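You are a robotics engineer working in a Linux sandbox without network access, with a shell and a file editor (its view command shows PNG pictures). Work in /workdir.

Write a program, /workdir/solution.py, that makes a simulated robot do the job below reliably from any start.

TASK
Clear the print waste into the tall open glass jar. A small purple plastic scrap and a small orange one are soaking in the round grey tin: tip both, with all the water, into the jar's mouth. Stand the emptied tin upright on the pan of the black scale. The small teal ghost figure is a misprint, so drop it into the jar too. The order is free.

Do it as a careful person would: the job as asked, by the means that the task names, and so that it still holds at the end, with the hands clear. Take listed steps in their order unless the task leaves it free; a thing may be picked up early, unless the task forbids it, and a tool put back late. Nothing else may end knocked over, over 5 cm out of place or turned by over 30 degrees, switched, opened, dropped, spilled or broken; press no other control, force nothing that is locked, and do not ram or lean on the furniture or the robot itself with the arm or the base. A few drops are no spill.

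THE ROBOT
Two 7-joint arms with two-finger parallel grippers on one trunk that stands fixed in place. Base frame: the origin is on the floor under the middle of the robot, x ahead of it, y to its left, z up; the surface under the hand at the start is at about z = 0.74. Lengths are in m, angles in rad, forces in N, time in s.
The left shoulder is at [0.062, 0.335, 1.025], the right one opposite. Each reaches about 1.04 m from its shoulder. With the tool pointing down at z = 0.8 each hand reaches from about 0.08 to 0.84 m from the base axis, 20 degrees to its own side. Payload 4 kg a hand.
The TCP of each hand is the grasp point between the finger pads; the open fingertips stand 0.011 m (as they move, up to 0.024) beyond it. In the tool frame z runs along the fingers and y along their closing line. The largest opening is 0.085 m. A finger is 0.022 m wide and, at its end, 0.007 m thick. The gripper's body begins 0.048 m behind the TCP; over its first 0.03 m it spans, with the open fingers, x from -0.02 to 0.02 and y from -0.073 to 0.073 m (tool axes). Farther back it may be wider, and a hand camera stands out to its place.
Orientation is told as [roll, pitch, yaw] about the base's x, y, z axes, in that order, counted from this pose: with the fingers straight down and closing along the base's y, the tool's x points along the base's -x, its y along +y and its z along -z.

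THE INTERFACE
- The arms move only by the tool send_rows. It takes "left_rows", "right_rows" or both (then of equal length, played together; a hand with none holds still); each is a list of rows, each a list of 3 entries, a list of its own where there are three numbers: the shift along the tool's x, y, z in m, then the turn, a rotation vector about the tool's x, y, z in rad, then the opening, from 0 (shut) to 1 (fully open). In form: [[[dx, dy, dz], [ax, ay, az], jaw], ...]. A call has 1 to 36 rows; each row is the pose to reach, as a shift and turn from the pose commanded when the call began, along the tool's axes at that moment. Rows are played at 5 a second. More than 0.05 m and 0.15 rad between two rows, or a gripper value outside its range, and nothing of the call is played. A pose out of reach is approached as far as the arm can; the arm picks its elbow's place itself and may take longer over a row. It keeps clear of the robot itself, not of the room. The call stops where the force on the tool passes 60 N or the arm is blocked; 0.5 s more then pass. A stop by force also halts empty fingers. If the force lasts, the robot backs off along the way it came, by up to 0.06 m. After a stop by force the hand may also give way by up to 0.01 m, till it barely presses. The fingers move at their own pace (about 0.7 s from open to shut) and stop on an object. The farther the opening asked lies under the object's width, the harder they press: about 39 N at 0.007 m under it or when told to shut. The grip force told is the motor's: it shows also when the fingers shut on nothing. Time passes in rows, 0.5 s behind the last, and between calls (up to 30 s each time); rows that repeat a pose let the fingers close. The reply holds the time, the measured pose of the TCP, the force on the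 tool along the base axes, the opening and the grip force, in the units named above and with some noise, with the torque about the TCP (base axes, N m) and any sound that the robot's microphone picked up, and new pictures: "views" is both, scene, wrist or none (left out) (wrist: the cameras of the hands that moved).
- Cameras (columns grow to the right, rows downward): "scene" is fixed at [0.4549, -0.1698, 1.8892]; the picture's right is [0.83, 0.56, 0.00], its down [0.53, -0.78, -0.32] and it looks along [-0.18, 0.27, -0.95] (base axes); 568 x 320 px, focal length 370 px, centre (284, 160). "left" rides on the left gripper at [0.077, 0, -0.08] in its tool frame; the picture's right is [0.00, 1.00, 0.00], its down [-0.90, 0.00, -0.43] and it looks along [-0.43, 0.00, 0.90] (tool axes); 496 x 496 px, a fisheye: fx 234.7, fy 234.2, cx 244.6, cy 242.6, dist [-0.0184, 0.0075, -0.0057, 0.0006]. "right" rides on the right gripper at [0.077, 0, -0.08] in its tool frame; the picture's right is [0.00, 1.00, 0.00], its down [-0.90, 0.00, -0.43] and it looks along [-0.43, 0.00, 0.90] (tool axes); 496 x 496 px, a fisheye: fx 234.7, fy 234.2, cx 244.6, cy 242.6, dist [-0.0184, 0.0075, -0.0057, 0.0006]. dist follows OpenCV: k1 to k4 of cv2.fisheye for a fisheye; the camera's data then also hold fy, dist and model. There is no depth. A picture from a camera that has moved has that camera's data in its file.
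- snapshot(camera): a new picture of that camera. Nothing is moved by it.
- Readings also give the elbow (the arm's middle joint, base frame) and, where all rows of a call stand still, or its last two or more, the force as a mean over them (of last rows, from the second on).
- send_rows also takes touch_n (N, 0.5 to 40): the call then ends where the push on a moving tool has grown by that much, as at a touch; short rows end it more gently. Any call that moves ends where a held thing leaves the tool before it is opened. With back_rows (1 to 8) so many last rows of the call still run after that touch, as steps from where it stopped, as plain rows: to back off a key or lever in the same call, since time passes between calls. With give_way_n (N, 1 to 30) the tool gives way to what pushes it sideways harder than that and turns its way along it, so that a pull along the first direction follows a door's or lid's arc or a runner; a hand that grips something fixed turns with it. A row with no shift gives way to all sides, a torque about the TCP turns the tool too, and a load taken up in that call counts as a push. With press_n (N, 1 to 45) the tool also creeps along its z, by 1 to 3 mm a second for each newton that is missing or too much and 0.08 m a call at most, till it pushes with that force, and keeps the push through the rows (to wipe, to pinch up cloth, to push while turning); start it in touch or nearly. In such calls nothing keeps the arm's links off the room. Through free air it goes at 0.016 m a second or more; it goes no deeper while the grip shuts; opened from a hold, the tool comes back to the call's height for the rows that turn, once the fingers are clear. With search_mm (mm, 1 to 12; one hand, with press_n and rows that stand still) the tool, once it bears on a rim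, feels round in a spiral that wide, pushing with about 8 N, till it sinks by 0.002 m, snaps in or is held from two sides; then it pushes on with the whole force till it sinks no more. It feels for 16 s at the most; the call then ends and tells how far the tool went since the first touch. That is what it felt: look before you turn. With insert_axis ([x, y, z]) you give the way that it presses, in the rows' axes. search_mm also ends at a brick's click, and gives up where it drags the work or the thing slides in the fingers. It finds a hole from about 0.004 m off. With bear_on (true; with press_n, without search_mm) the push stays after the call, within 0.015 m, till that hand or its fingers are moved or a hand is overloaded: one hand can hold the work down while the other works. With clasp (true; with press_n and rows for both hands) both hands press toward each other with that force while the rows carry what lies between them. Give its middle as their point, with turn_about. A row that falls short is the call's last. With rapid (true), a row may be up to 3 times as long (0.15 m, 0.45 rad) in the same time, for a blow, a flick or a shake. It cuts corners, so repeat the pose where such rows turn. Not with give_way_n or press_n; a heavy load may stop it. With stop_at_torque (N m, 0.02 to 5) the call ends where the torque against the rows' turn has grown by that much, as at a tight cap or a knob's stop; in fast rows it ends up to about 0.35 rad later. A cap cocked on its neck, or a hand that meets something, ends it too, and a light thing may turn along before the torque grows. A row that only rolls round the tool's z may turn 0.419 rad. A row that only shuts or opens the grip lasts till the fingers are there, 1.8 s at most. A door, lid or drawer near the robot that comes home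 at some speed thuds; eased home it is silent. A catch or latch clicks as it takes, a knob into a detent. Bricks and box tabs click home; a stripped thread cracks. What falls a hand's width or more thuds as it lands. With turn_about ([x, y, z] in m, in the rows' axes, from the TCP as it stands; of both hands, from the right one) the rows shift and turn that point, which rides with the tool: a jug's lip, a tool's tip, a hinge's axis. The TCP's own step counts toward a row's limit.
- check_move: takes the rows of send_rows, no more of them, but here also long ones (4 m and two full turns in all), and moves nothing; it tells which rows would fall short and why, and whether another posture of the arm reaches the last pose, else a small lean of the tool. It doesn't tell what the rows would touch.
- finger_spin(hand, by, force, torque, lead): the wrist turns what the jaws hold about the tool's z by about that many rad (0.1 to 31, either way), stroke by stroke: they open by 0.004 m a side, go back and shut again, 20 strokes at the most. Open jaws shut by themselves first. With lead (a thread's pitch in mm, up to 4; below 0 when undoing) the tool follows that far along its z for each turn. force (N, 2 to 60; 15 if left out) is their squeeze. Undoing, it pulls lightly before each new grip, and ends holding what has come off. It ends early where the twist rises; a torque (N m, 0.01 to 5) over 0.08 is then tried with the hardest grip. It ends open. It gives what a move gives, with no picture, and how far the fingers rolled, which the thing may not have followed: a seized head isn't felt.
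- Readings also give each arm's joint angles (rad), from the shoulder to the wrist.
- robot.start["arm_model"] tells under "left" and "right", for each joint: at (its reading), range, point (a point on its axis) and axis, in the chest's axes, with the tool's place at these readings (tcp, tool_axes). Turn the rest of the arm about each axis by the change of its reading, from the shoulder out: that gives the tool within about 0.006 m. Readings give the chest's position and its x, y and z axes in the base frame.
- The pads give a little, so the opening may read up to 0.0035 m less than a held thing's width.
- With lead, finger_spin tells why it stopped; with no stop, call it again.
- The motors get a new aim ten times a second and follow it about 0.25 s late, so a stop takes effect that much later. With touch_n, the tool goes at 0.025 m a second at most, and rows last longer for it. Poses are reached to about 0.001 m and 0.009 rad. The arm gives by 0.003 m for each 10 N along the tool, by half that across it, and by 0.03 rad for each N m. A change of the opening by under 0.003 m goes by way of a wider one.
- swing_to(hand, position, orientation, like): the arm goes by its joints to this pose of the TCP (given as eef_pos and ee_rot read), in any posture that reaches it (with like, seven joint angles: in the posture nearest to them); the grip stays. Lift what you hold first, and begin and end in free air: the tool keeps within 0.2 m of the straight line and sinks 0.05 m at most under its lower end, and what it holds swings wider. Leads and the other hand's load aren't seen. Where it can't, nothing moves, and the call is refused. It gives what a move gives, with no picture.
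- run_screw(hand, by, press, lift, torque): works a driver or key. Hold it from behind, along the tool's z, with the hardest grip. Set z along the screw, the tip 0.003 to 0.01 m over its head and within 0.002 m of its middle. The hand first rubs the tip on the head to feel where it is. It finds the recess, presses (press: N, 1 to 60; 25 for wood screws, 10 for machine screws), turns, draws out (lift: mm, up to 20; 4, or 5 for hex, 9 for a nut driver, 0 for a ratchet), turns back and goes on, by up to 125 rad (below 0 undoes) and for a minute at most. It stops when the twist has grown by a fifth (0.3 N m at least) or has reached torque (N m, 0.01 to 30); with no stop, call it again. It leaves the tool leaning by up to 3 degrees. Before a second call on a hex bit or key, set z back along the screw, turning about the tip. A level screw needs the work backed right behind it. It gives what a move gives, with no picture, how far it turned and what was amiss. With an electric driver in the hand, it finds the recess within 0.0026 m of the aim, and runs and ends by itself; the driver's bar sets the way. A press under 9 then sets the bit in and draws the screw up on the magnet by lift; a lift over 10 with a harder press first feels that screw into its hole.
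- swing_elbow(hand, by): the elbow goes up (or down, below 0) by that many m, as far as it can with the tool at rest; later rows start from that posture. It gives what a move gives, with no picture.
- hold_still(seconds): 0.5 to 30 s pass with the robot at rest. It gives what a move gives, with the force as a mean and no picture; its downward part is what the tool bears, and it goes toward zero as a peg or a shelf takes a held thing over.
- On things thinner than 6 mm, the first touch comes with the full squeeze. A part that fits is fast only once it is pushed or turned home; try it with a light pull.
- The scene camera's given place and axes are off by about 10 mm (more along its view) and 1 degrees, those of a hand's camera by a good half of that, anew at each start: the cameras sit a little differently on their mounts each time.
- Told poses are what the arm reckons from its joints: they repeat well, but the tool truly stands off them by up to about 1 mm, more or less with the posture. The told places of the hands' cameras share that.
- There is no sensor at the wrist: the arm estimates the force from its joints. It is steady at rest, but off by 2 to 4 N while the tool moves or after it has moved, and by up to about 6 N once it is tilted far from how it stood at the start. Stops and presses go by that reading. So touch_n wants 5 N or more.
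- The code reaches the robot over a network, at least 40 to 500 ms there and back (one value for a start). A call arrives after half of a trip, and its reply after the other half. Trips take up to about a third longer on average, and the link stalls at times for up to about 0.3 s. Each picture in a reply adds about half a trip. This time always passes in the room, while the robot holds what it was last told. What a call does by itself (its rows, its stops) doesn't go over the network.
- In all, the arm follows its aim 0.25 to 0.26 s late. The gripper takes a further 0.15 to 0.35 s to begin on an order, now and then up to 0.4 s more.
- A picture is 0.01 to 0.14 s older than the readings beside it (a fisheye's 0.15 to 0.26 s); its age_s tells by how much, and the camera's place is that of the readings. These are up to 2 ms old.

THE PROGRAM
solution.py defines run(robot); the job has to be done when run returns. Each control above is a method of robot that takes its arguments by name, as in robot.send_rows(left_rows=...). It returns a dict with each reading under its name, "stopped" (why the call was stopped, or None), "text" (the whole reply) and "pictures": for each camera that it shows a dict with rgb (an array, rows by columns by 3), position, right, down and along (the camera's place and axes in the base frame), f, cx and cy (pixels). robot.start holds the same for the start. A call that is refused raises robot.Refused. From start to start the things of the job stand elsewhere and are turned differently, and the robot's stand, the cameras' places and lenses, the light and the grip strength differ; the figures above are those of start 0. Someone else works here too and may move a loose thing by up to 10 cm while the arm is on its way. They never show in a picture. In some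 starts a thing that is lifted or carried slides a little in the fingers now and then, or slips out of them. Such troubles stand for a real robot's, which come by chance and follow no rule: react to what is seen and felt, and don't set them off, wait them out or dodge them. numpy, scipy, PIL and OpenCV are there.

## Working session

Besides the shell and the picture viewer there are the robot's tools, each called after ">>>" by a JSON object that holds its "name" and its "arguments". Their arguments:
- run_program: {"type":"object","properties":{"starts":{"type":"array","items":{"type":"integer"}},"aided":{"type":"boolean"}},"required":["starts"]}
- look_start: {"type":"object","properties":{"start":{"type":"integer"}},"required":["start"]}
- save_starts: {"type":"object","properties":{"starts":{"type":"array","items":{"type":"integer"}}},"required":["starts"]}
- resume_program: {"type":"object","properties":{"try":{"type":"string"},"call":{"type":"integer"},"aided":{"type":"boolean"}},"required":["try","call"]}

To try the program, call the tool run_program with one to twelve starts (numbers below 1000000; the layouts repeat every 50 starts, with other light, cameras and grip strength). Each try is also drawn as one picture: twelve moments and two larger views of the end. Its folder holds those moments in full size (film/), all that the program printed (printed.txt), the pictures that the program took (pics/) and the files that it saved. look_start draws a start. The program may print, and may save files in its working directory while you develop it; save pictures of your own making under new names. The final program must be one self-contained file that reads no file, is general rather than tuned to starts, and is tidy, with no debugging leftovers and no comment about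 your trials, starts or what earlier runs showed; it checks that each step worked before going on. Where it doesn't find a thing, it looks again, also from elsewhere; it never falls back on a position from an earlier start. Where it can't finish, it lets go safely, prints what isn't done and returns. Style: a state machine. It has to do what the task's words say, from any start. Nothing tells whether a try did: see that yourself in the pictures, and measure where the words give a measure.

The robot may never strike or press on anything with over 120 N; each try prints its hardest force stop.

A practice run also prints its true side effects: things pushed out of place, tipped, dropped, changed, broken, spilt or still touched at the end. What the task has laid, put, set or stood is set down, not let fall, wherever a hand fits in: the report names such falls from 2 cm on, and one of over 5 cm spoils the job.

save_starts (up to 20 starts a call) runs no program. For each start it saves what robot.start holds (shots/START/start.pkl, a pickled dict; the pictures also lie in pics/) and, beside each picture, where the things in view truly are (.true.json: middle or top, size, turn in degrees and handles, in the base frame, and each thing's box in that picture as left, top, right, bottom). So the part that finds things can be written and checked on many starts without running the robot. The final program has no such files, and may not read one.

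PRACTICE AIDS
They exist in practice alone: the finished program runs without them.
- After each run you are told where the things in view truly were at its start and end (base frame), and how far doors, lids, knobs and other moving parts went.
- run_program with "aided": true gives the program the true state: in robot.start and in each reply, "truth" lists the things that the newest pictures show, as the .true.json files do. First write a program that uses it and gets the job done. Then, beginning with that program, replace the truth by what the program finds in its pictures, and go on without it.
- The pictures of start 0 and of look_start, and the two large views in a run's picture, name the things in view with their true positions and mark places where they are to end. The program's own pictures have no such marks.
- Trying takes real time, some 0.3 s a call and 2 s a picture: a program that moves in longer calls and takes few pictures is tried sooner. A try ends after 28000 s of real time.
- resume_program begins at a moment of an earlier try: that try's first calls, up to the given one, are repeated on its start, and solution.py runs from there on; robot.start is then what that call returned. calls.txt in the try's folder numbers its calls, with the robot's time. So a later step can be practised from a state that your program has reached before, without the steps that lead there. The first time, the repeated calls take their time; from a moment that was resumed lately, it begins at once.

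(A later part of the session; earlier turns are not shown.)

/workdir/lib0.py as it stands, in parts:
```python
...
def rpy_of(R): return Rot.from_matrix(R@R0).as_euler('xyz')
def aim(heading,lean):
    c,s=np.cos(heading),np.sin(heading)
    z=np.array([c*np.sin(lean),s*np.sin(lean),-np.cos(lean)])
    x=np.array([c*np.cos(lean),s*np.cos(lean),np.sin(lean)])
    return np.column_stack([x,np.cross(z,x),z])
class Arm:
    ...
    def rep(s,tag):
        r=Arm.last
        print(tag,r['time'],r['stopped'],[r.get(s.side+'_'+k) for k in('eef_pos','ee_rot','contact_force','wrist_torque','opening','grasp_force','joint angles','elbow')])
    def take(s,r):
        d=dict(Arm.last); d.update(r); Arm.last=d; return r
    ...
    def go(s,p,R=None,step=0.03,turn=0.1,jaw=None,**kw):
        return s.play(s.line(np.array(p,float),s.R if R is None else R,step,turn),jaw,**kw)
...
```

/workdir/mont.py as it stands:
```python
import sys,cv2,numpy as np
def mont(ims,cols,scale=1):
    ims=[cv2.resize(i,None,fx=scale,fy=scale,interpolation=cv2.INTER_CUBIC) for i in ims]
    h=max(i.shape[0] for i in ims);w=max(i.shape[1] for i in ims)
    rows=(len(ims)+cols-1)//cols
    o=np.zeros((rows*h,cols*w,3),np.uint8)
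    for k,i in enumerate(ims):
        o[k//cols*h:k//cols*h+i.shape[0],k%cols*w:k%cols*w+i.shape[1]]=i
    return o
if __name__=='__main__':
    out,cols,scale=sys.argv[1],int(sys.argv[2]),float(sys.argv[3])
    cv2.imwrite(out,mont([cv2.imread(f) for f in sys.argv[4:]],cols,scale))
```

>>> {"name": "run_program", "arguments": {"starts": [4], "aided": true}}

```text
start 4: the program ran to its end; ended at 103 s after 63 calls; force stops 0; side effects: none; picture: runs/004_start4/film.png
truly, at the start (base frame, m): broken-off print support middle [0.38, -0.05, 0.759], turned -90.0 degrees; glass storage jar middle [0.364, 0.072, 0.822], turned 110.0 degrees; scrap tin middle [0.38, -0.05, 0.765], turned -90.0 degrees; postal scale pan top [0.668, 0.2, 0.758], turned -90.0 degrees; small ghost figurine middle [0.441, -0.321, 0.769], turned 122.0 degrees
truly, at the end (base frame, m): glass storage jar middle [0.364, 0.072, 0.822], turned 110.0 degrees; scrap tin middle [0.674, 0.205, 0.783], turned -140.0 degrees; postal scale pan top [0.668, 0.2, 0.758], turned -90.0 degrees; small ghost figurine middle [0.349, 0.074, 0.774], turned -156.0 degrees; postal scale tare button middle [0.564, 0.145, 0.759], slid to -0.0 (shut 0.0, open 0.002); postal scale middle [0.65, 0.2, 0.749], turned -90.0 degrees; small ghost figurine middle [0.599, 0.087, 0.769], turned -78.0 degrees; power key of the postal scale middle [0.564, 0.255, 0.759], slid to -0.0 (shut 0.0, open 0.002); glue stick cap middle [0.77, 0.03, 0.824], turned -90.0 degrees; small ghost figurine middle [0.741, 0.085, 0.769], turned -98.0 degrees; right dust flap of the brown mailer box middle [0.678, 0.354, 0.81], turned to 96.0 degrees (shut 0.0, open 200.0); printed pumpkin middle [0.555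, 0.03, 0.767], turned -90.0 degrees; glue stick middle [0.77, 0.03, 0.783], turned -90.0 degrees; small coffin box lid middle [0.585, 0.361, 0.772], turned -90.0 degrees; small skull figurine middle [0.81, 0.169, 0.765], turned -80.0 degrees; small skull figurine middle [0.804, 0.243, 0.765], turned -12.0 degrees
truly, parts that move: right dust flap of the large white mailer box turns from 0 (shut) to 200 (open) degrees: 125 at the start, 125 to 125 on the way, 125 at the end; lid of the large white mailer box turns from 0 (shut) to 205 (open) degrees: 192.4 at the start, 192.4 to 192.4 on the way, 192.4 at the end; tuck of the large white mailer box turns from 0 (shut) to 90 (open) degrees: 86 at the start, 86 to 86 on the way, 86 at the end; left dust flap of the large white mailer box turns from 0 (shut) to 200 (open) degrees: 96 at the start, 96 to 96 on the way, 96 at the end; tuck of the brown mailer box turns from 0 (shut) to 90 (open) degrees: 78 at the start, 78 to 78 on the way, 78 at the end; right dust flap of the brown mailer box turns from 0 (shut) to 200 (open) degrees: 96 at the start, 96 to 96 on the way, 96 at the end; turntable plate turns from 0 (shut) to 360 (open) degrees: -0 at the start, -0 to -0 on the way, -0 at the end; postal scale tare button slides from 0 (shut) to 2 (open) mm: -0 at the start, -0 to -0 on the way, -0 at the end
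, ('rage jar', [0.364, 0.072, 0.822], 0), ('crap tin', [0.363, 0.075, 0.952], 136), ('figurine', [0.349, 0.074, 0.774], 0), ('figurine', [0.599, 0.087, 0.769], 0)]
    [('rage jar', [0.364, 0.072, 0.822], 0), ('crap tin', [0.363, 0.075, 0.952], 136), ('figurine', [0.349, 0.074, 0.774], 0), ('figurine', [0.599, 0.087, 0.769], 0)]
back 79.0 None [[0.3336, 0.1178, 0.9619], [-0.002, 0.354, 2.154], [-0.6, 0.5, -1.7], [-0.06, -0.08, -0.05], 0.0713, 18.1, [1.386, 0.731, 0.4, 1.154, 0.052, 1.461, -2.058], [0.1181, -0.0531, 1.3359]]
yaw 83.5 None [[0.3224, 0.0353, 0.9618], [-0.003, 0.347, -2.424], [-0.3, 0.8, 0.0], [-0.09, 0.13, 0.17], 0.0713, 17.8, [0.998, 0.22, -0.014, 1.969, 0.169, 0.625, -0.415], [0.1141, -0.256, 1.4349]]
    [('rage jar', [0.364, 0.072, 0.822], 0), ('crap tin', [0.328, 0.041, 0.997], 2), ('figurine', [0.349, 0.074, 0.774], 0), ('figurine', [0.599, 0.087, 0.769], 0)]
pan 90.4 None [[0.6681, 0.2018, 0.9917], [0.002, 0.867, -2.421], [-0.6, 0.7, 1.3], [-0.02, 0.06, 0.03], 0.0713, 17.5, [0.871, 0.766, 0.293, 1.274, 2.492, -0.297, -2.628], [0.253, -0.1091, 1.3271]]
    [('rage jar', [0.364, 0.072, 0.822], 0), ('crap tin', [0.673, 0.207, 0.997], 2), ('figurine', [0.349, 0.074, 0.774], 0), ('figurine', [0.599, 0.087, 0.769], 0), ('figurine', [0.741, 0.085, 0.769], 0)]
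pan 93.4 None [[0.6683, 0.2004, 0.8006], [-0.007, 0.871, -2.421], [-1.5, 0.6, 1.9], [-0.16, 0.13, -0.08], 0.0713, 17.8, [0.592, 1.061, -0.222, 1.374, 2.571, 0.19, -2.419], [0.367, -0.13, 1.2312]]
    [('rage jar', [0.364, 0.072, 0.822], 0), ('crap tin', [0.674, 0.205, 0.806], 2), ('figurine', [0.349, 0.074, 0.774], 0), ('figurine', [0.599, 0.087, 0.769], 0), ('figurine', [0.741, 0.085, 0.769], 0)]
touch 96.6 None [[0.6678, 0.2002, 0.78], [-0.007, 0.871, -2.421], [-1.2, 0.4, 2.7], [-0.19, 0.36, 0.05], 0.0713, 17.5, [0.571, 1.105, -0.26, 1.368, 2.588, 0.229, -2.402], [0.3781, -0.1319, 1.2159]]
open 98.3 None [[0.6677, 0.2001, 0.78], [-0.007, 0.871, -2.421], [-1.1, 0.5, 2.7], [-0.17, 0.28, 0.06], 0.0847, 0.0, [0.571, 1.105, -0.262, 1.368, 2.588, 0.229, -2.402], [0.3781, -0.1319, 1.2159]]
    [('rage jar', [0.364, 0.072, 0.822], 0), ('crap tin', [0.674, 0.205, 0.783], 0), ('figurine', [0.349, 0.074, 0.774], 0), ('figurine', [0.599, 0.087, 0.769], 0), ('figurine', [0.741, 0.085, 0.769], 0)]
    [('rage jar', [0.364, 0.072, 0.822], 0), ('crap tin', [0.674, 0.205, 0.783], 0), ('figurine', [0.349, 0.074, 0.774], 0), ('figurine', [0.599, 0.087, 0.769], 0), ('figurine', [0.741, 0.085, 0.769], 0)]
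```

```bash
cd /workdir; head -n 48 runs/004_start4/printed.txt | sed -e "s/('rage jar', \[0.364, 0.072, 0.822\], 0), //; s/, ('figurine', \[0.599, 0.087, 0.769\], 0)//" | cut -c1-900; ls runs/004_start4/pics/*.png | xargs -n1 basename | tr '\n' ' '
```

```text
park 7.3 None [[0.4496, 0.5496, 1.1005], [-0.899, -0.001, 0.0], [-0.9, -2.1, 1.9], [0.44, -0.31, 0.02], 0.0852, 0.1, [-1.26, 1.19, -1.688, 0.89, 0.37, 2.007, 3.067], [0.167, 0.704, 1.187]]
turn 10.4 None [[0.4198, -0.1498, 1.0802], [0.0, 0.001, -1.574], [0.5, 0.6, -0.2], [-0.1, 0.08, 0.12], 0.0852, 0.1, [0.469, 0.218, 0.014, 1.499, -0.005, 1.424, 1.112], [0.144, -0.294, 1.436]]
over 13.5 None [[0.4415, -0.3211, 0.9498], [-0.002, 0.0, 3.14], [1.0, 0.8, -0.6], [-0.04, 0.13, 0.17], 0.0852, 0.0, [0.319, 0.288, 0.384, 1.869, -0.127, 1.009, 0.117], [0.1771, -0.297, 1.428]]
down 16.0 None [[0.441, -0.3212, 0.7722], [0.0, 0.0, -3.14], [-0.5, 0.4, -0.1], [-0.01, -0.05, -0.03], 0.0852, 0.1, [0.185, 0.632, 0.23, 2.08, -0.305, 0.463, 0.278], [0.3061, -0.2902, 1.3641]]
    [(' support', [0.38, -0.05, 0.759], 0), ('crap tin', [0.38, -0.05, 0.765], 0), ('figurine', [0.441, -0.321, 0.769], 0), ('st charm', [0.54, -0.385, 0.741], 0)]
shut 18.2 None [[0.441, -0.3212, 0.7727], [0.0, 0.002, -3.14], [-0.4, 0.7, -0.4], [-0.07, -0.08, -0.04], 0.0389, 19.4, [0.185, 0.628, 0.229, 2.082, -0.305, 0.461, 0.279], [0.3061, -0.2902, 1.3641]]
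    [(' support', [0.38, -0.05, 0.759], 0), ('crap tin', [0.38, -0.05, 0.765], 0), ('figurine', [0.441, -0.321, 0.769], 0), ('st charm', [0.54, -0.385, 0.741], 0)]
up 21.2 None [[0.4415, -0.321, 0.9701], [0.0, 0.002, -3.14], [0.8, 0.2, -1.2], [0.22, 0.13, 0.09], 0.0389, 19.5, [0.33, 0.26, 0.389, 1.833, -0.112, 1.07, 0.105], [0.166, -0.3, 1.4311]]
jar 24.9 None [[0.3631, 0.0725, 0.9694], [-0.001, -0.003, -2.442], [0.3, -0.1, 0.0], [0.2, 0.1, 0.16], 0.0389, 19.5, [0.949, 0.522, 0.047, 1.407, -0.028, 1.216, -0.199], [0.187, -0.1619, 1.389]]
    [(' support', [0.38, -0.05, 0.759], 0), ('crap tin', [0.38, -0.05, 0.765], 0), ('figurine', [0.363, 0.072, 0.966], 0)]
in 27.3 None [[0.3643, 0.0713, 0.9046], [0.0, -0.003, -2.442], [-0.1, -0.1, -0.2], [0.14, -0.08, -0.02], 0.0389, 19.8, [0.942, 0.59, 0.04, 1.515, -0.028, 1.04, -0.197], [0.202, -0.1441, 1.374]]
    [(' support', [0.38, -0.05, 0.759], 0), ('crap tin', [0.38, -0.05, 0.765], 0), ('figurine', [0.364, 0.071, 0.901], 0)]
open 29.4 None [[0.3642, 0.0712, 0.9049], [0.0, -0.003, -2.442], [0.2, 0.1, -0.3], [0.16, -0.04, 0.0], 0.0523, 0.0, [0.942, 0.59, 0.04, 1.515, -0.028, 1.04, -0.197], [0.202, -0.1441, 1.374]]
sp_force: 0.0
right_joint angles: [0.942, 0.59, 0.04, 1.515, -0.028, 1.04, -0.197]
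right_elbow: [0.202, -0.1441, 1.374]
right joints allow a turn about the tool's z of: [3.665, -4.014]
chest position: [-0.0001, -0.0, 1.0249]
chest axes: [[1.0, 0.0, 0.0], [0.0, 1.0, 0.0], [0.0, 0.0, 1.0]]
heard: thud ['stopped', 'text', 'time', 'left_eef_pos', 'left_ee_rot', 'left_contact_force', 'left_mean force', 'left_wrist_torque', 'left_opening', 'left_grasp_force', 'left_joint angles', 'left_elbow', 'right_eef_pos', 'right_ee_rot', 'right_contact_force', 'right_mean force', 'right_wrist_torque', 'right_opening', 'right_grasp_force', 'right_joint angles', 'right_elbow', "right joints allow a turn about the tool's z of", 'chest position', 'chest axes', 'heard', 'truth', 'pictures']
    [(' support', [0.38, -0.05, 0.759], 0), ('crap tin', [0.38, -0.05, 0.765], 0), ('figurine', [0.349, 0.074, 0.774], 0)]
    [(' support', [0.38, -0.05, 0.759], 0), ('crap tin', [0.38, -0.05, 0.765], 0), ('figurine', [0.349, 0.074, 0.774], 0)]
{'stopped': None, 'text': 'right hand would fall short: row 3, 4 (row 3: joint 4 at its end (1 is at the shoulder); short by 0.62 m and 0.0 rad; no clear posture reaches the last pose from here; it does with the tool turned by [-0.209, 0.07, -0.14] rad about the base axes)', 'right hand would fall short': 'row 3, 4 (row 3: joint 4 at its end (1 is at the shoulder); short by 0.62 m and 0.0 rad; no clear posture reaches the last pose from here; it does with the tool turned by [-0.209, 0.07, -0.14] rad about the base axes)', 'truth': [{'name': 'broken-off print support', 'centre': [0.38, -0.05, 0.759], 'size': [0.026, 0.013, 0.01], 'yaw': -90.0, 'tilt': 0, 'foot_top_z': [0.754, 0.764]}, {'name': 'glass storage jar', 'centre': [0.364, 0.072, 0.822], 'size': [0.1, 0.1, 0.164], 'yaw': 110.0, 'tilt': 0, 'foot_top_z': [0.74, 0.904]}, {'name': 'scrap tin',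 'centre': [0.38, -0.05, 0.765], 'size': 
pre 35.5 None [[0.387, -0.1028, 0.9827], [0.002, 0.876, -1.442], [-1.9, -1.8, 2.1], [0.15, -0.26, -0.15], 0.0852, 0.1, [-0.55, 0.468, -0.702, 2.042, -0.763, 0.92, 2.131], [0.215, -0.433, 1.402]]
pre 37.4 None [[0.3863, -0.1034, 0.8122], [0.0, 0.873, -1.438], [-1.5, -0.5, 1.7], [-0.11, -0.16, -0.03], 0.0852, 0.1, [-0.508, 0.953, -0.693, 2.147, -0.791, 0.447, 2.482], [0.3539, -0.502, 1.2722]]
    [(' support', [0.38, -0.05, 0.759], 0), ('crap tin', [0.38, -0.05, 0.765], 0), ('figurine', [0.349, 0.074, 0.774], 0)]
at 39.9 None [[0.3808, -0.0502, 0.7678], [-0.002, 0.869, -1.436], [-0.7, -0.8, 2.1], [-0.2, 0.08, 0.15], 0.0852, 0.2, [-0.419, 1.141, -0.787, 2.138, -0.894, 0.208, 2.576], [0.4051, -0.492, 1.204]]
    [(' support', [0.38, -0.05, 0.759], 0), ('crap tin', [0.38, -0.05, 0.765], 0), ('figurine', [0.349, 0.074, 0.774], 0)]
shut 42.2 None [[0.3806, -0.0505, 0.7682], [0.0, 0.869, -1.436], [-0.7, -0.8, 2.0], [-0.19, 0.06, 0.18], 0.0739, 20.0, [-0.422, 1.141, -0.789, 2.14, -0.894, 0.206, 2.576], [0.4039, -0.492, 1.2041]]
    [(' support', [0.381, -0.05, 0.759], 0), ('crap tin', [0.381, -0.05, 0.765], 0), ('figurine', [0.349, 0.074, 0.774], 0)]
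lift 46.0 None [[0.38, -0.0495, 0.9677], [0.0, 0.868, -1.436], [-0.5, -0.9, -0.1], [0.2, 0.06, -0.02], 0.0739, 19.9, [-0.422, 0.508, -0.75, 2.065, -0.812, 0.757, 2.086], [0.241, -0.4191, 1.3941]]
    [(' support', [0.381, -0.049, 0.958], 0), ('crap tin', [0.38, -0.049, 0.964], 0), ('figurine', [0.349, 0.074, 0.774], 0)]
over 48.2 None [[0.3705, 0.0237, 0.9476], [-0.005, 0.878, -1.447], [-0.7, -1.5, 1.3], [0.01, -0.06, -0.04], 0.0739, 19.6, [-0.227, 0.59, -0.778, 2.07, -0.934, 0.55, 2.087], [0.2829, -0.3892, 1.3769]]
    [(' support', [0.371, 0.024, 0.938], 1), ('crap tin', [0.371, 0.024, 0.944], 1), ('figurine', [0.349, 0.074, 0.774], 0)]
t1 50.8 None [[0.3717, 0.0165, 0.9618], [0.004, 0.345, -1.436], [-0.4, -0.9, -0.1], [0.17, -0.06, 0.1], 0.0739, 19.7, [0.393, 0.363, -0.33, 1.789, -0.236, 0.833, 1.157], [0.1979, -0.2788, 1.419]]
yaw 57.3 None [[0.3331, 0.1182, 0.9615], [-0.002, 0.347, 2.149], [-0.8, 0.7, -2.0], [0.03, -0.14, 0.1], 0.0715, 19.6, [1.391, 0.735, 0.417, 1.152, 0.035, 1.463, -2.051], [0.1171, -0.0518, 1.3351]]
    [(' support', [0.35, 0.115, 0.947], 3), (' support', [0.328, 0.108, 0.947], 2), ('crap tin', [0.337, 0.114, 0.96], 33), ('figurine', [0.349, 0.074, 0.774], 0)]
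pour55 60.9 None [[0.3361, 0.1156, 0.966], [-0.002, -0.08, 2.149], [-0.2, -0.9, -1.3], [0.16, -0.02, 0.05], 0.0715, 19.6, [1.143, 0.553, 0.29, 1.388, -0.243, 1.204, -1.803], [0.1569, -0.13, 1.382]]

    [(' support', [0.354, 0.108, 0.946], 1), (' support', [0.333, 0.105, 0.946], 1), ('crap tin', [0.339, 0.112, 0.962], 57), ('figurine', [0.349, 0.074, 0.774], 0)]
pour75 64.2 None [[0.3405, 0.1073, 0.9608], [0.005, -0.441, 2.154], [-1.2, 0.3, -0.6], [0.04, -0.07, 0.14], 0.0715, 18.6, [0.836, 0.513, 0.143, 1.562, -0.581, 1.091, -1.421], [0.2032, -0.1798, 1.3911]]

    [(' support', [0.356, 0.1, 0.933], 15), (' support', [0.333, 0.105, 0.933], 20), ('crap tin', [0.342, 0.105, 0.956], 78), ('figurine', [0.349, 0.074, 0.774], 0)]
pour95 67.5 None [[0.3477, 0.0977, 0.9594], [0.004, -0.787, 2.145], [-1.3, 0.0, 0.4], [0.01, -0.02, 0.02], 0.0715, 18.9, [0.543, 0.583, 0.01, 1.674, -0.902, 1.138, -1.025], [0.2611, -0.2151, 1.376]]

    [(' support', [0.358, 0.096, 0.927], 23), (' support', [0.336, 0.101, 0.932], 33), ('crap tin', [0.348, 0.097, 0.953], 98), ('figurine', [0.349, 0.074, 0.774], 0)]
pour115 70.9 None [[0.3547, 0.0859, 0.9606], [0.003, -1.136, 2.147], [-0.7, -2.7, 1.7], [-0.04, -0.2, -0.28], 0.0715, 19.0, [0.318, 0.749, -0.099, 1.71, -1.101, 1.304, -0.714], [0.3339, -0.246, 1.3331]]

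000_left.png 000_right.png 000_scene.png 007_right.png 009_right.png 013_right.png 016_right.png 017_left.png 019_right.png 021_right.png 026_right.png 028_right.png 031_right.png 033_right.png 036_right.png 040_right.png 041_left.png 043_right.png 044_left.png 047_right.png 048_left.png 050_right.png 051_left.png 054_right.png 055_left.png 057_right.png 058_left.png 059_scene.png 064_right.png 067_right.png 069_right.png 073_right.png 077_right.png 
```

View /workdir/runs/004_start4/film.png

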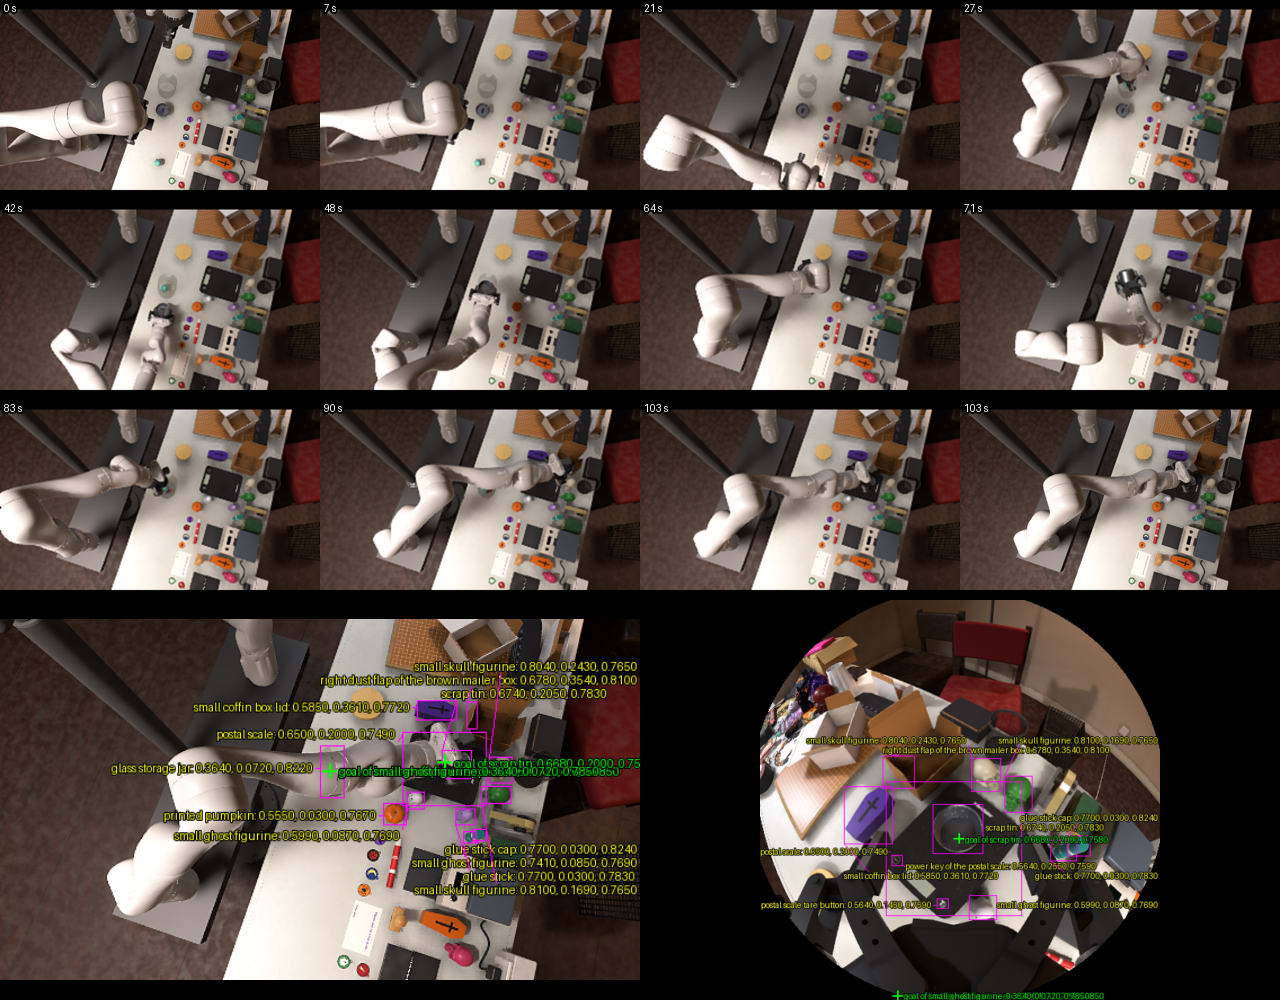

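```bash
cd /workdir; P=runs/004_start4/pics; python3 mont.py v/a.png 4 0.9 $P/{021,026,031,036,040,047,054,057,064,067,069,073}_right.png; python3 - <<'E'
import cv2
from mont import mont
P='runs/004_start4/pics/'
cv2.imwrite('v/b.png',mont([cv2.rotate(cv2.imread(P+n+'_left.png'),cv2.ROTATE_90_CLOCKWISE)[60:260,200:400] for n in('017','044','048','051','055','058')],3,2.6))
E
```

```text
(no output)
```

View /workdir/v/a.png

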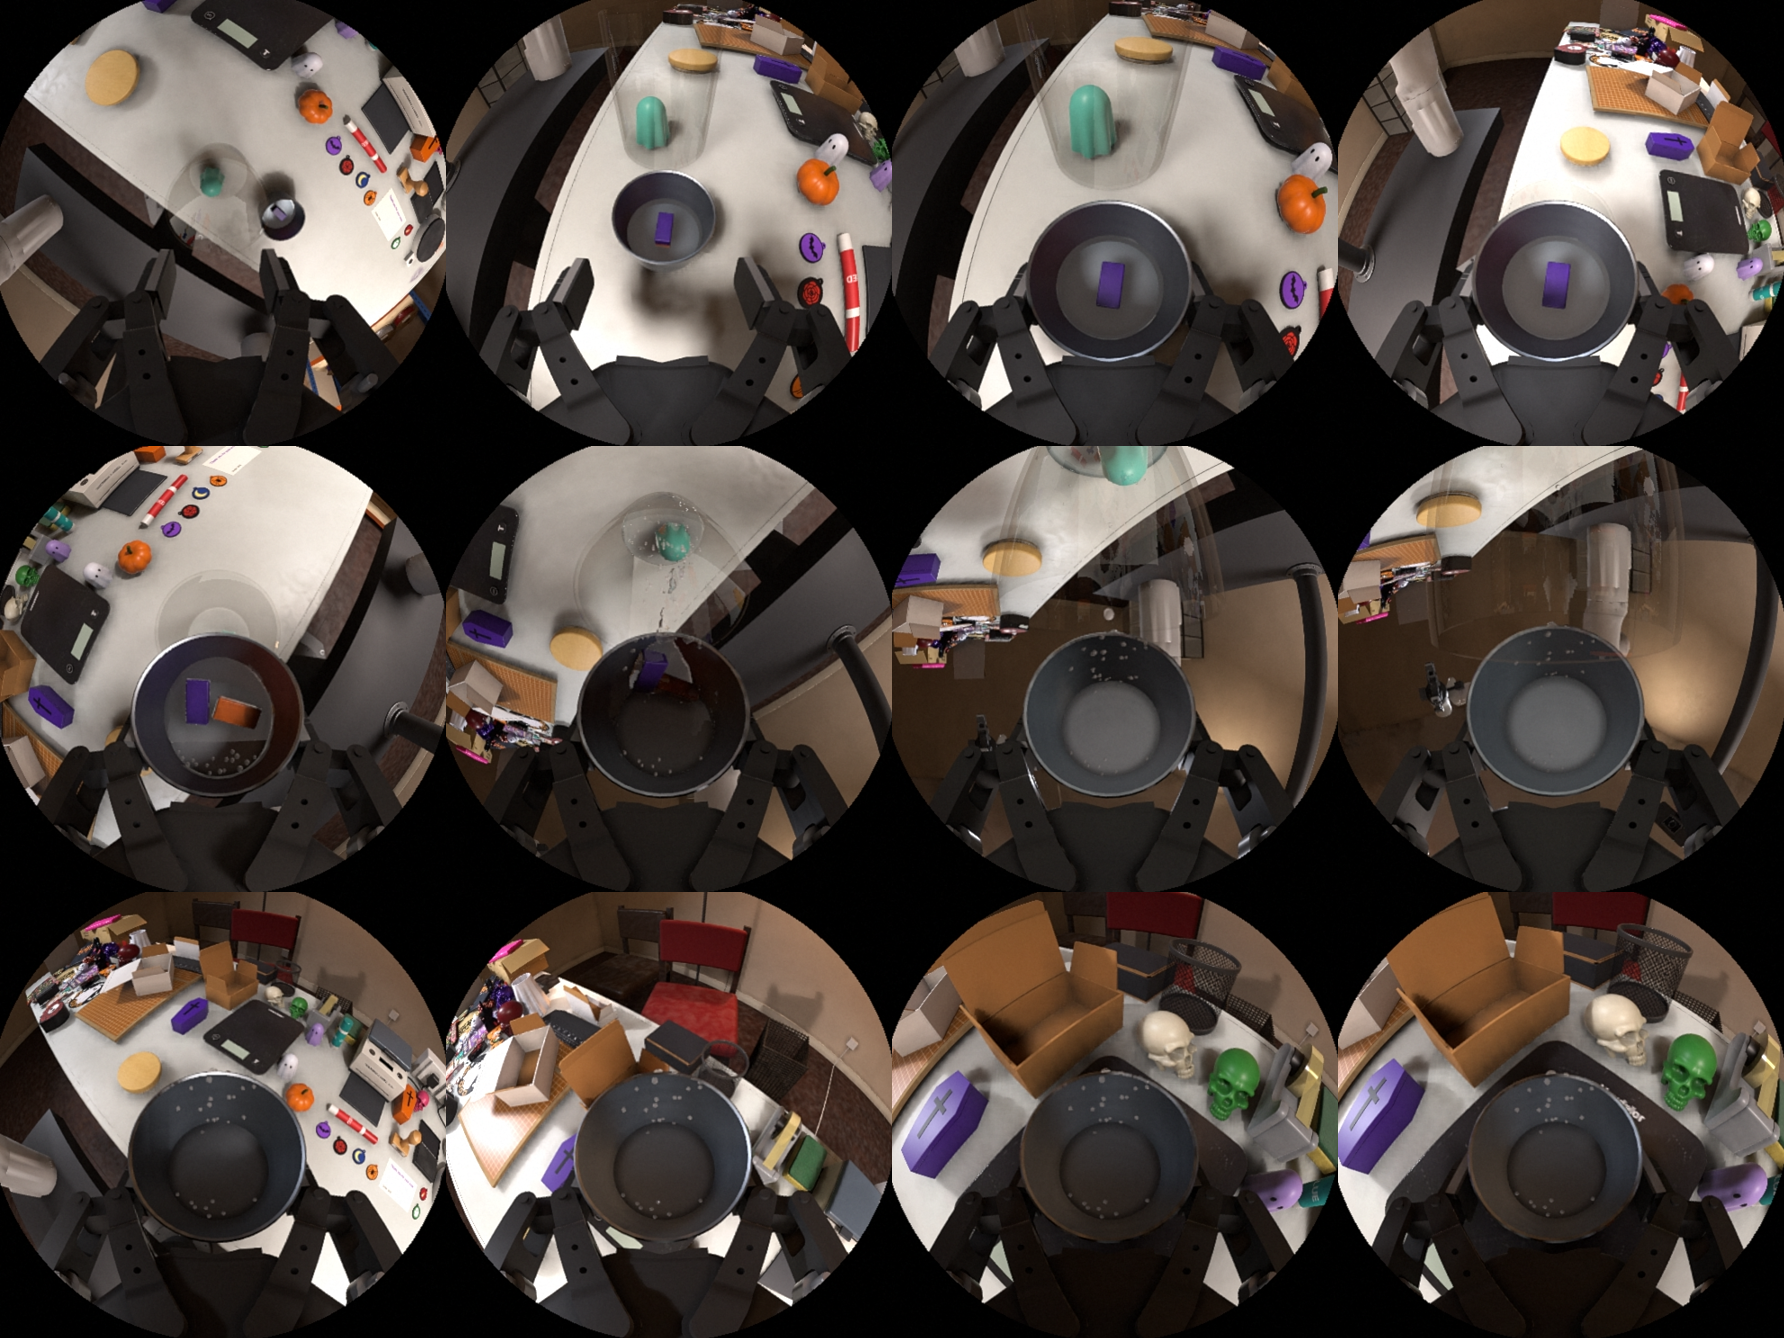

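View /workdir/v/b.png

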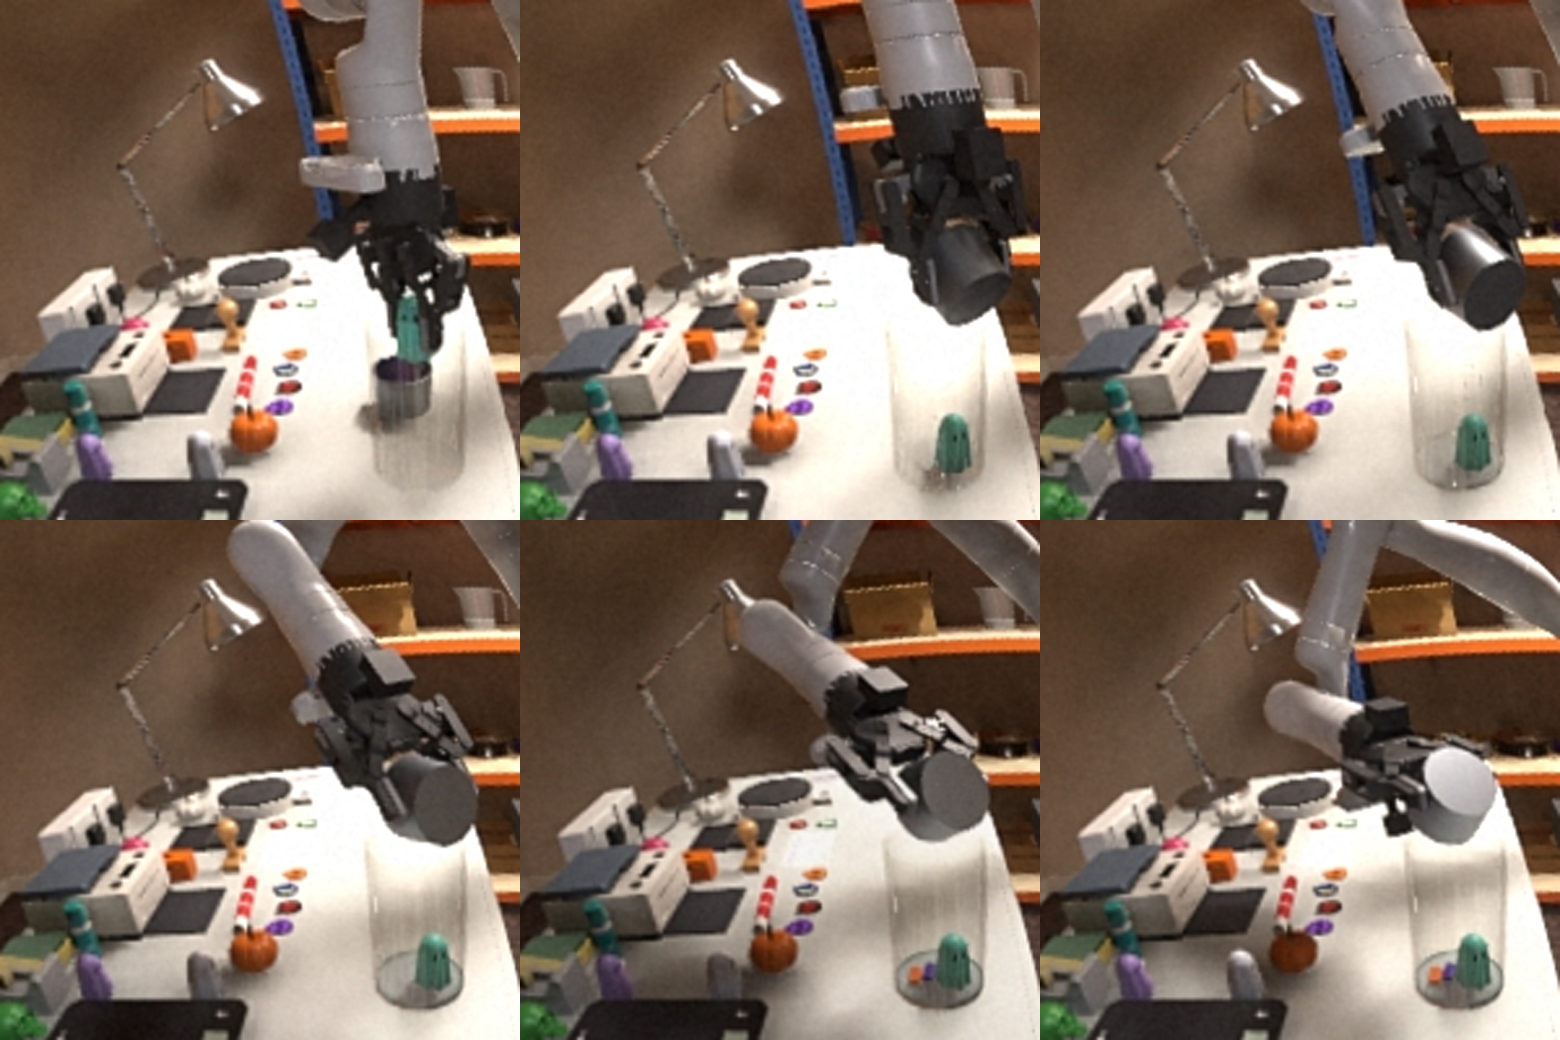

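```bash
cd /workdir; cat > dv.py <<'E'
import json,cv2,numpy as np
def load(f):
    d=json.load(open(f[:-4]+'.json'))
    d={k:(np.array(v) if isinstance(v,list) else v) for k,v in d.items()}
    d['rgb']=cv2.imread(f)[:,:,::-1].copy();return d
def proj(c,P):
    q=(np.asarray(P,float)-c['position'])@np.column_stack([c['right'],c['down'],c['along']])
    r=np.hypot(q[...,0],q[...,1])+1e-12;t=np.arctan2(r,q[...,2]);k=c['dist']
    td=t*(1+k[0]*t**2+k[1]*t**4+k[2]*t**6+k[3]*t**8)
    return np.stack([c['cx']+c['f']*td*q[...,0]/r,c['cy']+c['fy']*td*q[...,1]/r],-1)
E
cat lib0.py > solution.py; cat >> solution.py <<'E'
def run(robot):
    L=Arm(robot,'left');A=Arm(robot,'right')
    A.go([0.42,-0.15,1.08],aim(np.pi/2,0),turn=0.14);A.rep('turn')
    A.go([0.40,-0.15,0.98],aim(0,0),turn=0.14);A.rep('turn')
    L.take(robot.swing_to(hand='left',position=[0.42,0.08,1.02],orientation=list(rpy_of(aim(-np.pi/2,1.55)))));L.rep('l')
    robot.snapshot(camera='left')
    A.go([0.40,-0.15,0.98],aim(np.pi/2,0),turn=0.14);A.rep('turn')
    robot.snapshot(camera='left')
    A.go([0.40,-0.15,0.98],aim(np.pi/2,0),jaw=0.55);A.rep('turn')
    robot.snapshot(camera='left')
    L.go([0.42,0.4,1.1])
    A.go([0.40,-0.15,1.05],aim(0,0),turn=0.14)
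    A.go([0.35,-0.25,1.05],aim(-1.2,1.2),turn=0.14);A.rep('lamp')
    robot.snapshot(camera='right')
    A.go([0.62,-0.25,1.05],aim(-1.4,1.2),turn=0.14);A.rep('lamp')
    robot.snapshot(camera='right')
E
```

```text
(no output)
```

>>> {"name": "run_program", "arguments": {"starts": [4], "aided": true}}

```text
start 4: the program ran to its end; ended at 29 s after 14 calls; force stops 0; side effects: none; picture: runs/005_start4/film.png
truly, at the start (base frame, m): broken-off print support middle [0.38, -0.05, 0.759], turned -90.0 degrees; glass storage jar middle [0.364, 0.072, 0.822], turned 110.0 degrees; scrap tin middle [0.38, -0.05, 0.765], turned -90.0 degrees; postal scale pan top [0.668, 0.2, 0.758], turned -90.0 degrees; small ghost figurine middle [0.441, -0.321, 0.769], turned 122.0 degrees
truly, at the end (base frame, m): broken-off print support middle [0.38, -0.05, 0.759], turned -90.0 degrees; glass storage jar middle [0.364, 0.072, 0.822], turned 110.0 degrees; scrap tin middle [0.38, -0.05, 0.765], turned -90.0 degrees; small ghost figurine middle [0.441, -0.321, 0.769], turned 122.0 degrees; rubber stamp middle [0.64, -0.24, 0.779], turned -90.0 degrees; print key of the label printer middle [0.75, -0.145, 0.816], slid to -0.0 (shut 0.0, open 0.002); small coffin box lid middle [0.755, -0.216, 0.772], turned -90.0 degrees; order card middle [0.56, -0.29, 0.74], turned -90.0 degrees; marker pen cap middle [0.597, -0.148, 0.749], turned 4.0 degrees; spider charm middle [0.539, -0.195, 0.741], turned -102.0 degrees; ink pad middle [0.669, -0.358, 0.747], turned -90.0 degrees; right dust flap of the large white mailer box middle [0.587, 0.523, 0.844], turned to 125.0 degrees (shut 0.0, open 200.0); small coffin box middle [0.755, -0.216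, 0.755], turned -90.0 degrees; power key of the label printer middle [0.75, -0.055, 0.816], slid to -0.0 (shut 0.0, open 0.002); moon charm middle [0.547, -0.147, 0.741], turned -110.0 degrees; candle charm middle [0.594, -0.391, 0.741], turned -120.0 degrees
truly, parts that move: print key of the label printer slides from 0 (shut) to 2 (open) mm: -0 at the start, -0 to -0 on the way, -0 at the end; right dust flap of the large white mailer box turns from 0 (shut) to 200 (open) degrees: 125 at the start, 125 to 125 on the way, 125 at the end; right dust flap of the brown mailer box turns from 0 (shut) to 200 (open) degrees: 96 at the start, 96 to 96 on the way, 96 at the end; tuck of the brown mailer box turns from 0 (shut) to 90 (open) degrees: 78 at the start, 78 to 78 on the way, 78 at the end; power key of the label printer slides from 0 (shut) to 2 (open) mm: -0 at the start, -0 to -0 on the way, -0 at the end
turn 3.0 None [[0.4201, -0.1499, 1.0796], [-0.007, 0.0, -1.574], [-0.5, 0.0, -0.5], [0.15, -0.09, 0.06], 0.0852, 0.1, [0.469, 0.223, 0.014, 1.494, -0.007, 1.429, 1.114], [0.146, -0.2922, 1.435]]
turn 6.1 None [[0.4009, -0.1495, 0.9796], [0.0, 0.004, -3.14], [-0.9, 0.6, -0.1], [0.09, -0.2, 0.23], 0.0852, 0.0, [0.642, 0.25, 0.199, 1.798, -0.054, 1.096, -0.422], [0.1471, -0.271, 1.432]]
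l 10.4 None [[0.4202, 0.0803, 1.0204], [0.201, 1.548, 1.775], [-3.4, -5.1, 1.2], [0.15, -0.4, 0.37], 0.0852, 0.0, [-0.723, 0.969, -0.822, 2.124, -1.189, 0.983, 2.728], [0.3129, 0.5631, 1.267]]
turn 14.0 None [[0.3997, -0.1505, 0.9795], [0.0, 0.001, -1.574], [0.4, 0.3, 0.3], [-0.04, 0.03, 0.07], 0.0852, 0.0, [0.457, 0.251, -0.03, 1.792, 0.007, 1.096, 1.079], [0.156, -0.289, 1.4321]]
turn 15.7 None [[0.3996, -0.1497, 0.9805], [0.0, 0.002, -1.572], [0.1, -0.2, -0.2], [0.04, 0.05, 0.02], 0.0473, 0.1, [0.461, 0.251, -0.03, 1.791, 0.007, 1.1, 1.075], [0.156, -0.289, 1.4321]]
lamp 25.3 None [[0.3496, -0.25, 1.0506], [0.005, 1.199, 1.948], [-1.5, 2.6, -1.5], [0.05, -0.07, 0.0], 0.0473, 0.0, [1.436, 0.492, 0.49, 1.974, 0.716, 1.541, -2.45], [0.093, -0.1309, 1.3937]]
lamp 28.4 None [[0.621, -0.2515, 1.0488], [0.004, 1.197, 1.739], [-1.8, 2.2, -1.0], [-0.05, -0.13, 0.15], 0.0473, 0.0, [0.846, 0.965, 0.562, 1.033, 0.681, 1.618, -1.925], [0.2949, -0.0739, 1.2611]]
```

```bash
cd /workdir; python3 - <<'E'
import glob
from dv import *
from mont import mont
fs=sorted(glob.glob('runs/005_start4/pics/*.png'))[3:];print(fs)
ims=[]
for k,f in enumerate(fs):
    c=load(f);S=1.25
    im=cv2.resize((255*(c['rgb'][:,:,::-1]/255)**0.6).astype(np.uint8),None,fx=S,fy=S,interpolation=cv2.INTER_CUBIC)
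    if k<3:
        # ortho view on plane y=-0.15
        X,Z=np.meshgrid(np.linspace(0.555,0.245,620),np.linspace(1.26,0.95,620))
        uv=proj(c,np.stack([X,X*0-0.15,Z],-1)).astype(np.float32)
        im=cv2.remap((255*(c['rgb'][:,:,::-1]/255)**0.6).astype(np.uint8),uv[...,0],uv[...,1],cv2.INTER_CUBIC)
        for x in np.arange(-0.14,0.15,0.02):
            for z in np.arange(-0.02,0.28,0.02):
                cv2.circle(im,(int(310+x*2000),int(560-z*2000)),2 if abs(x)<1e-3 or abs(z)<1e-3 else 1,(0,255,0),-1)
    ims.append(im)
cv2.imwrite('v/a.png',mont(ims,3))
E
```

```text
['runs/005_start4/pics/005_left.png', 'runs/005_start4/pics/008_left.png', 'runs/005_start4/pics/010_left.png', 'runs/005_start4/pics/016_right.png', 'runs/005_start4/pics/018_right.png']
```

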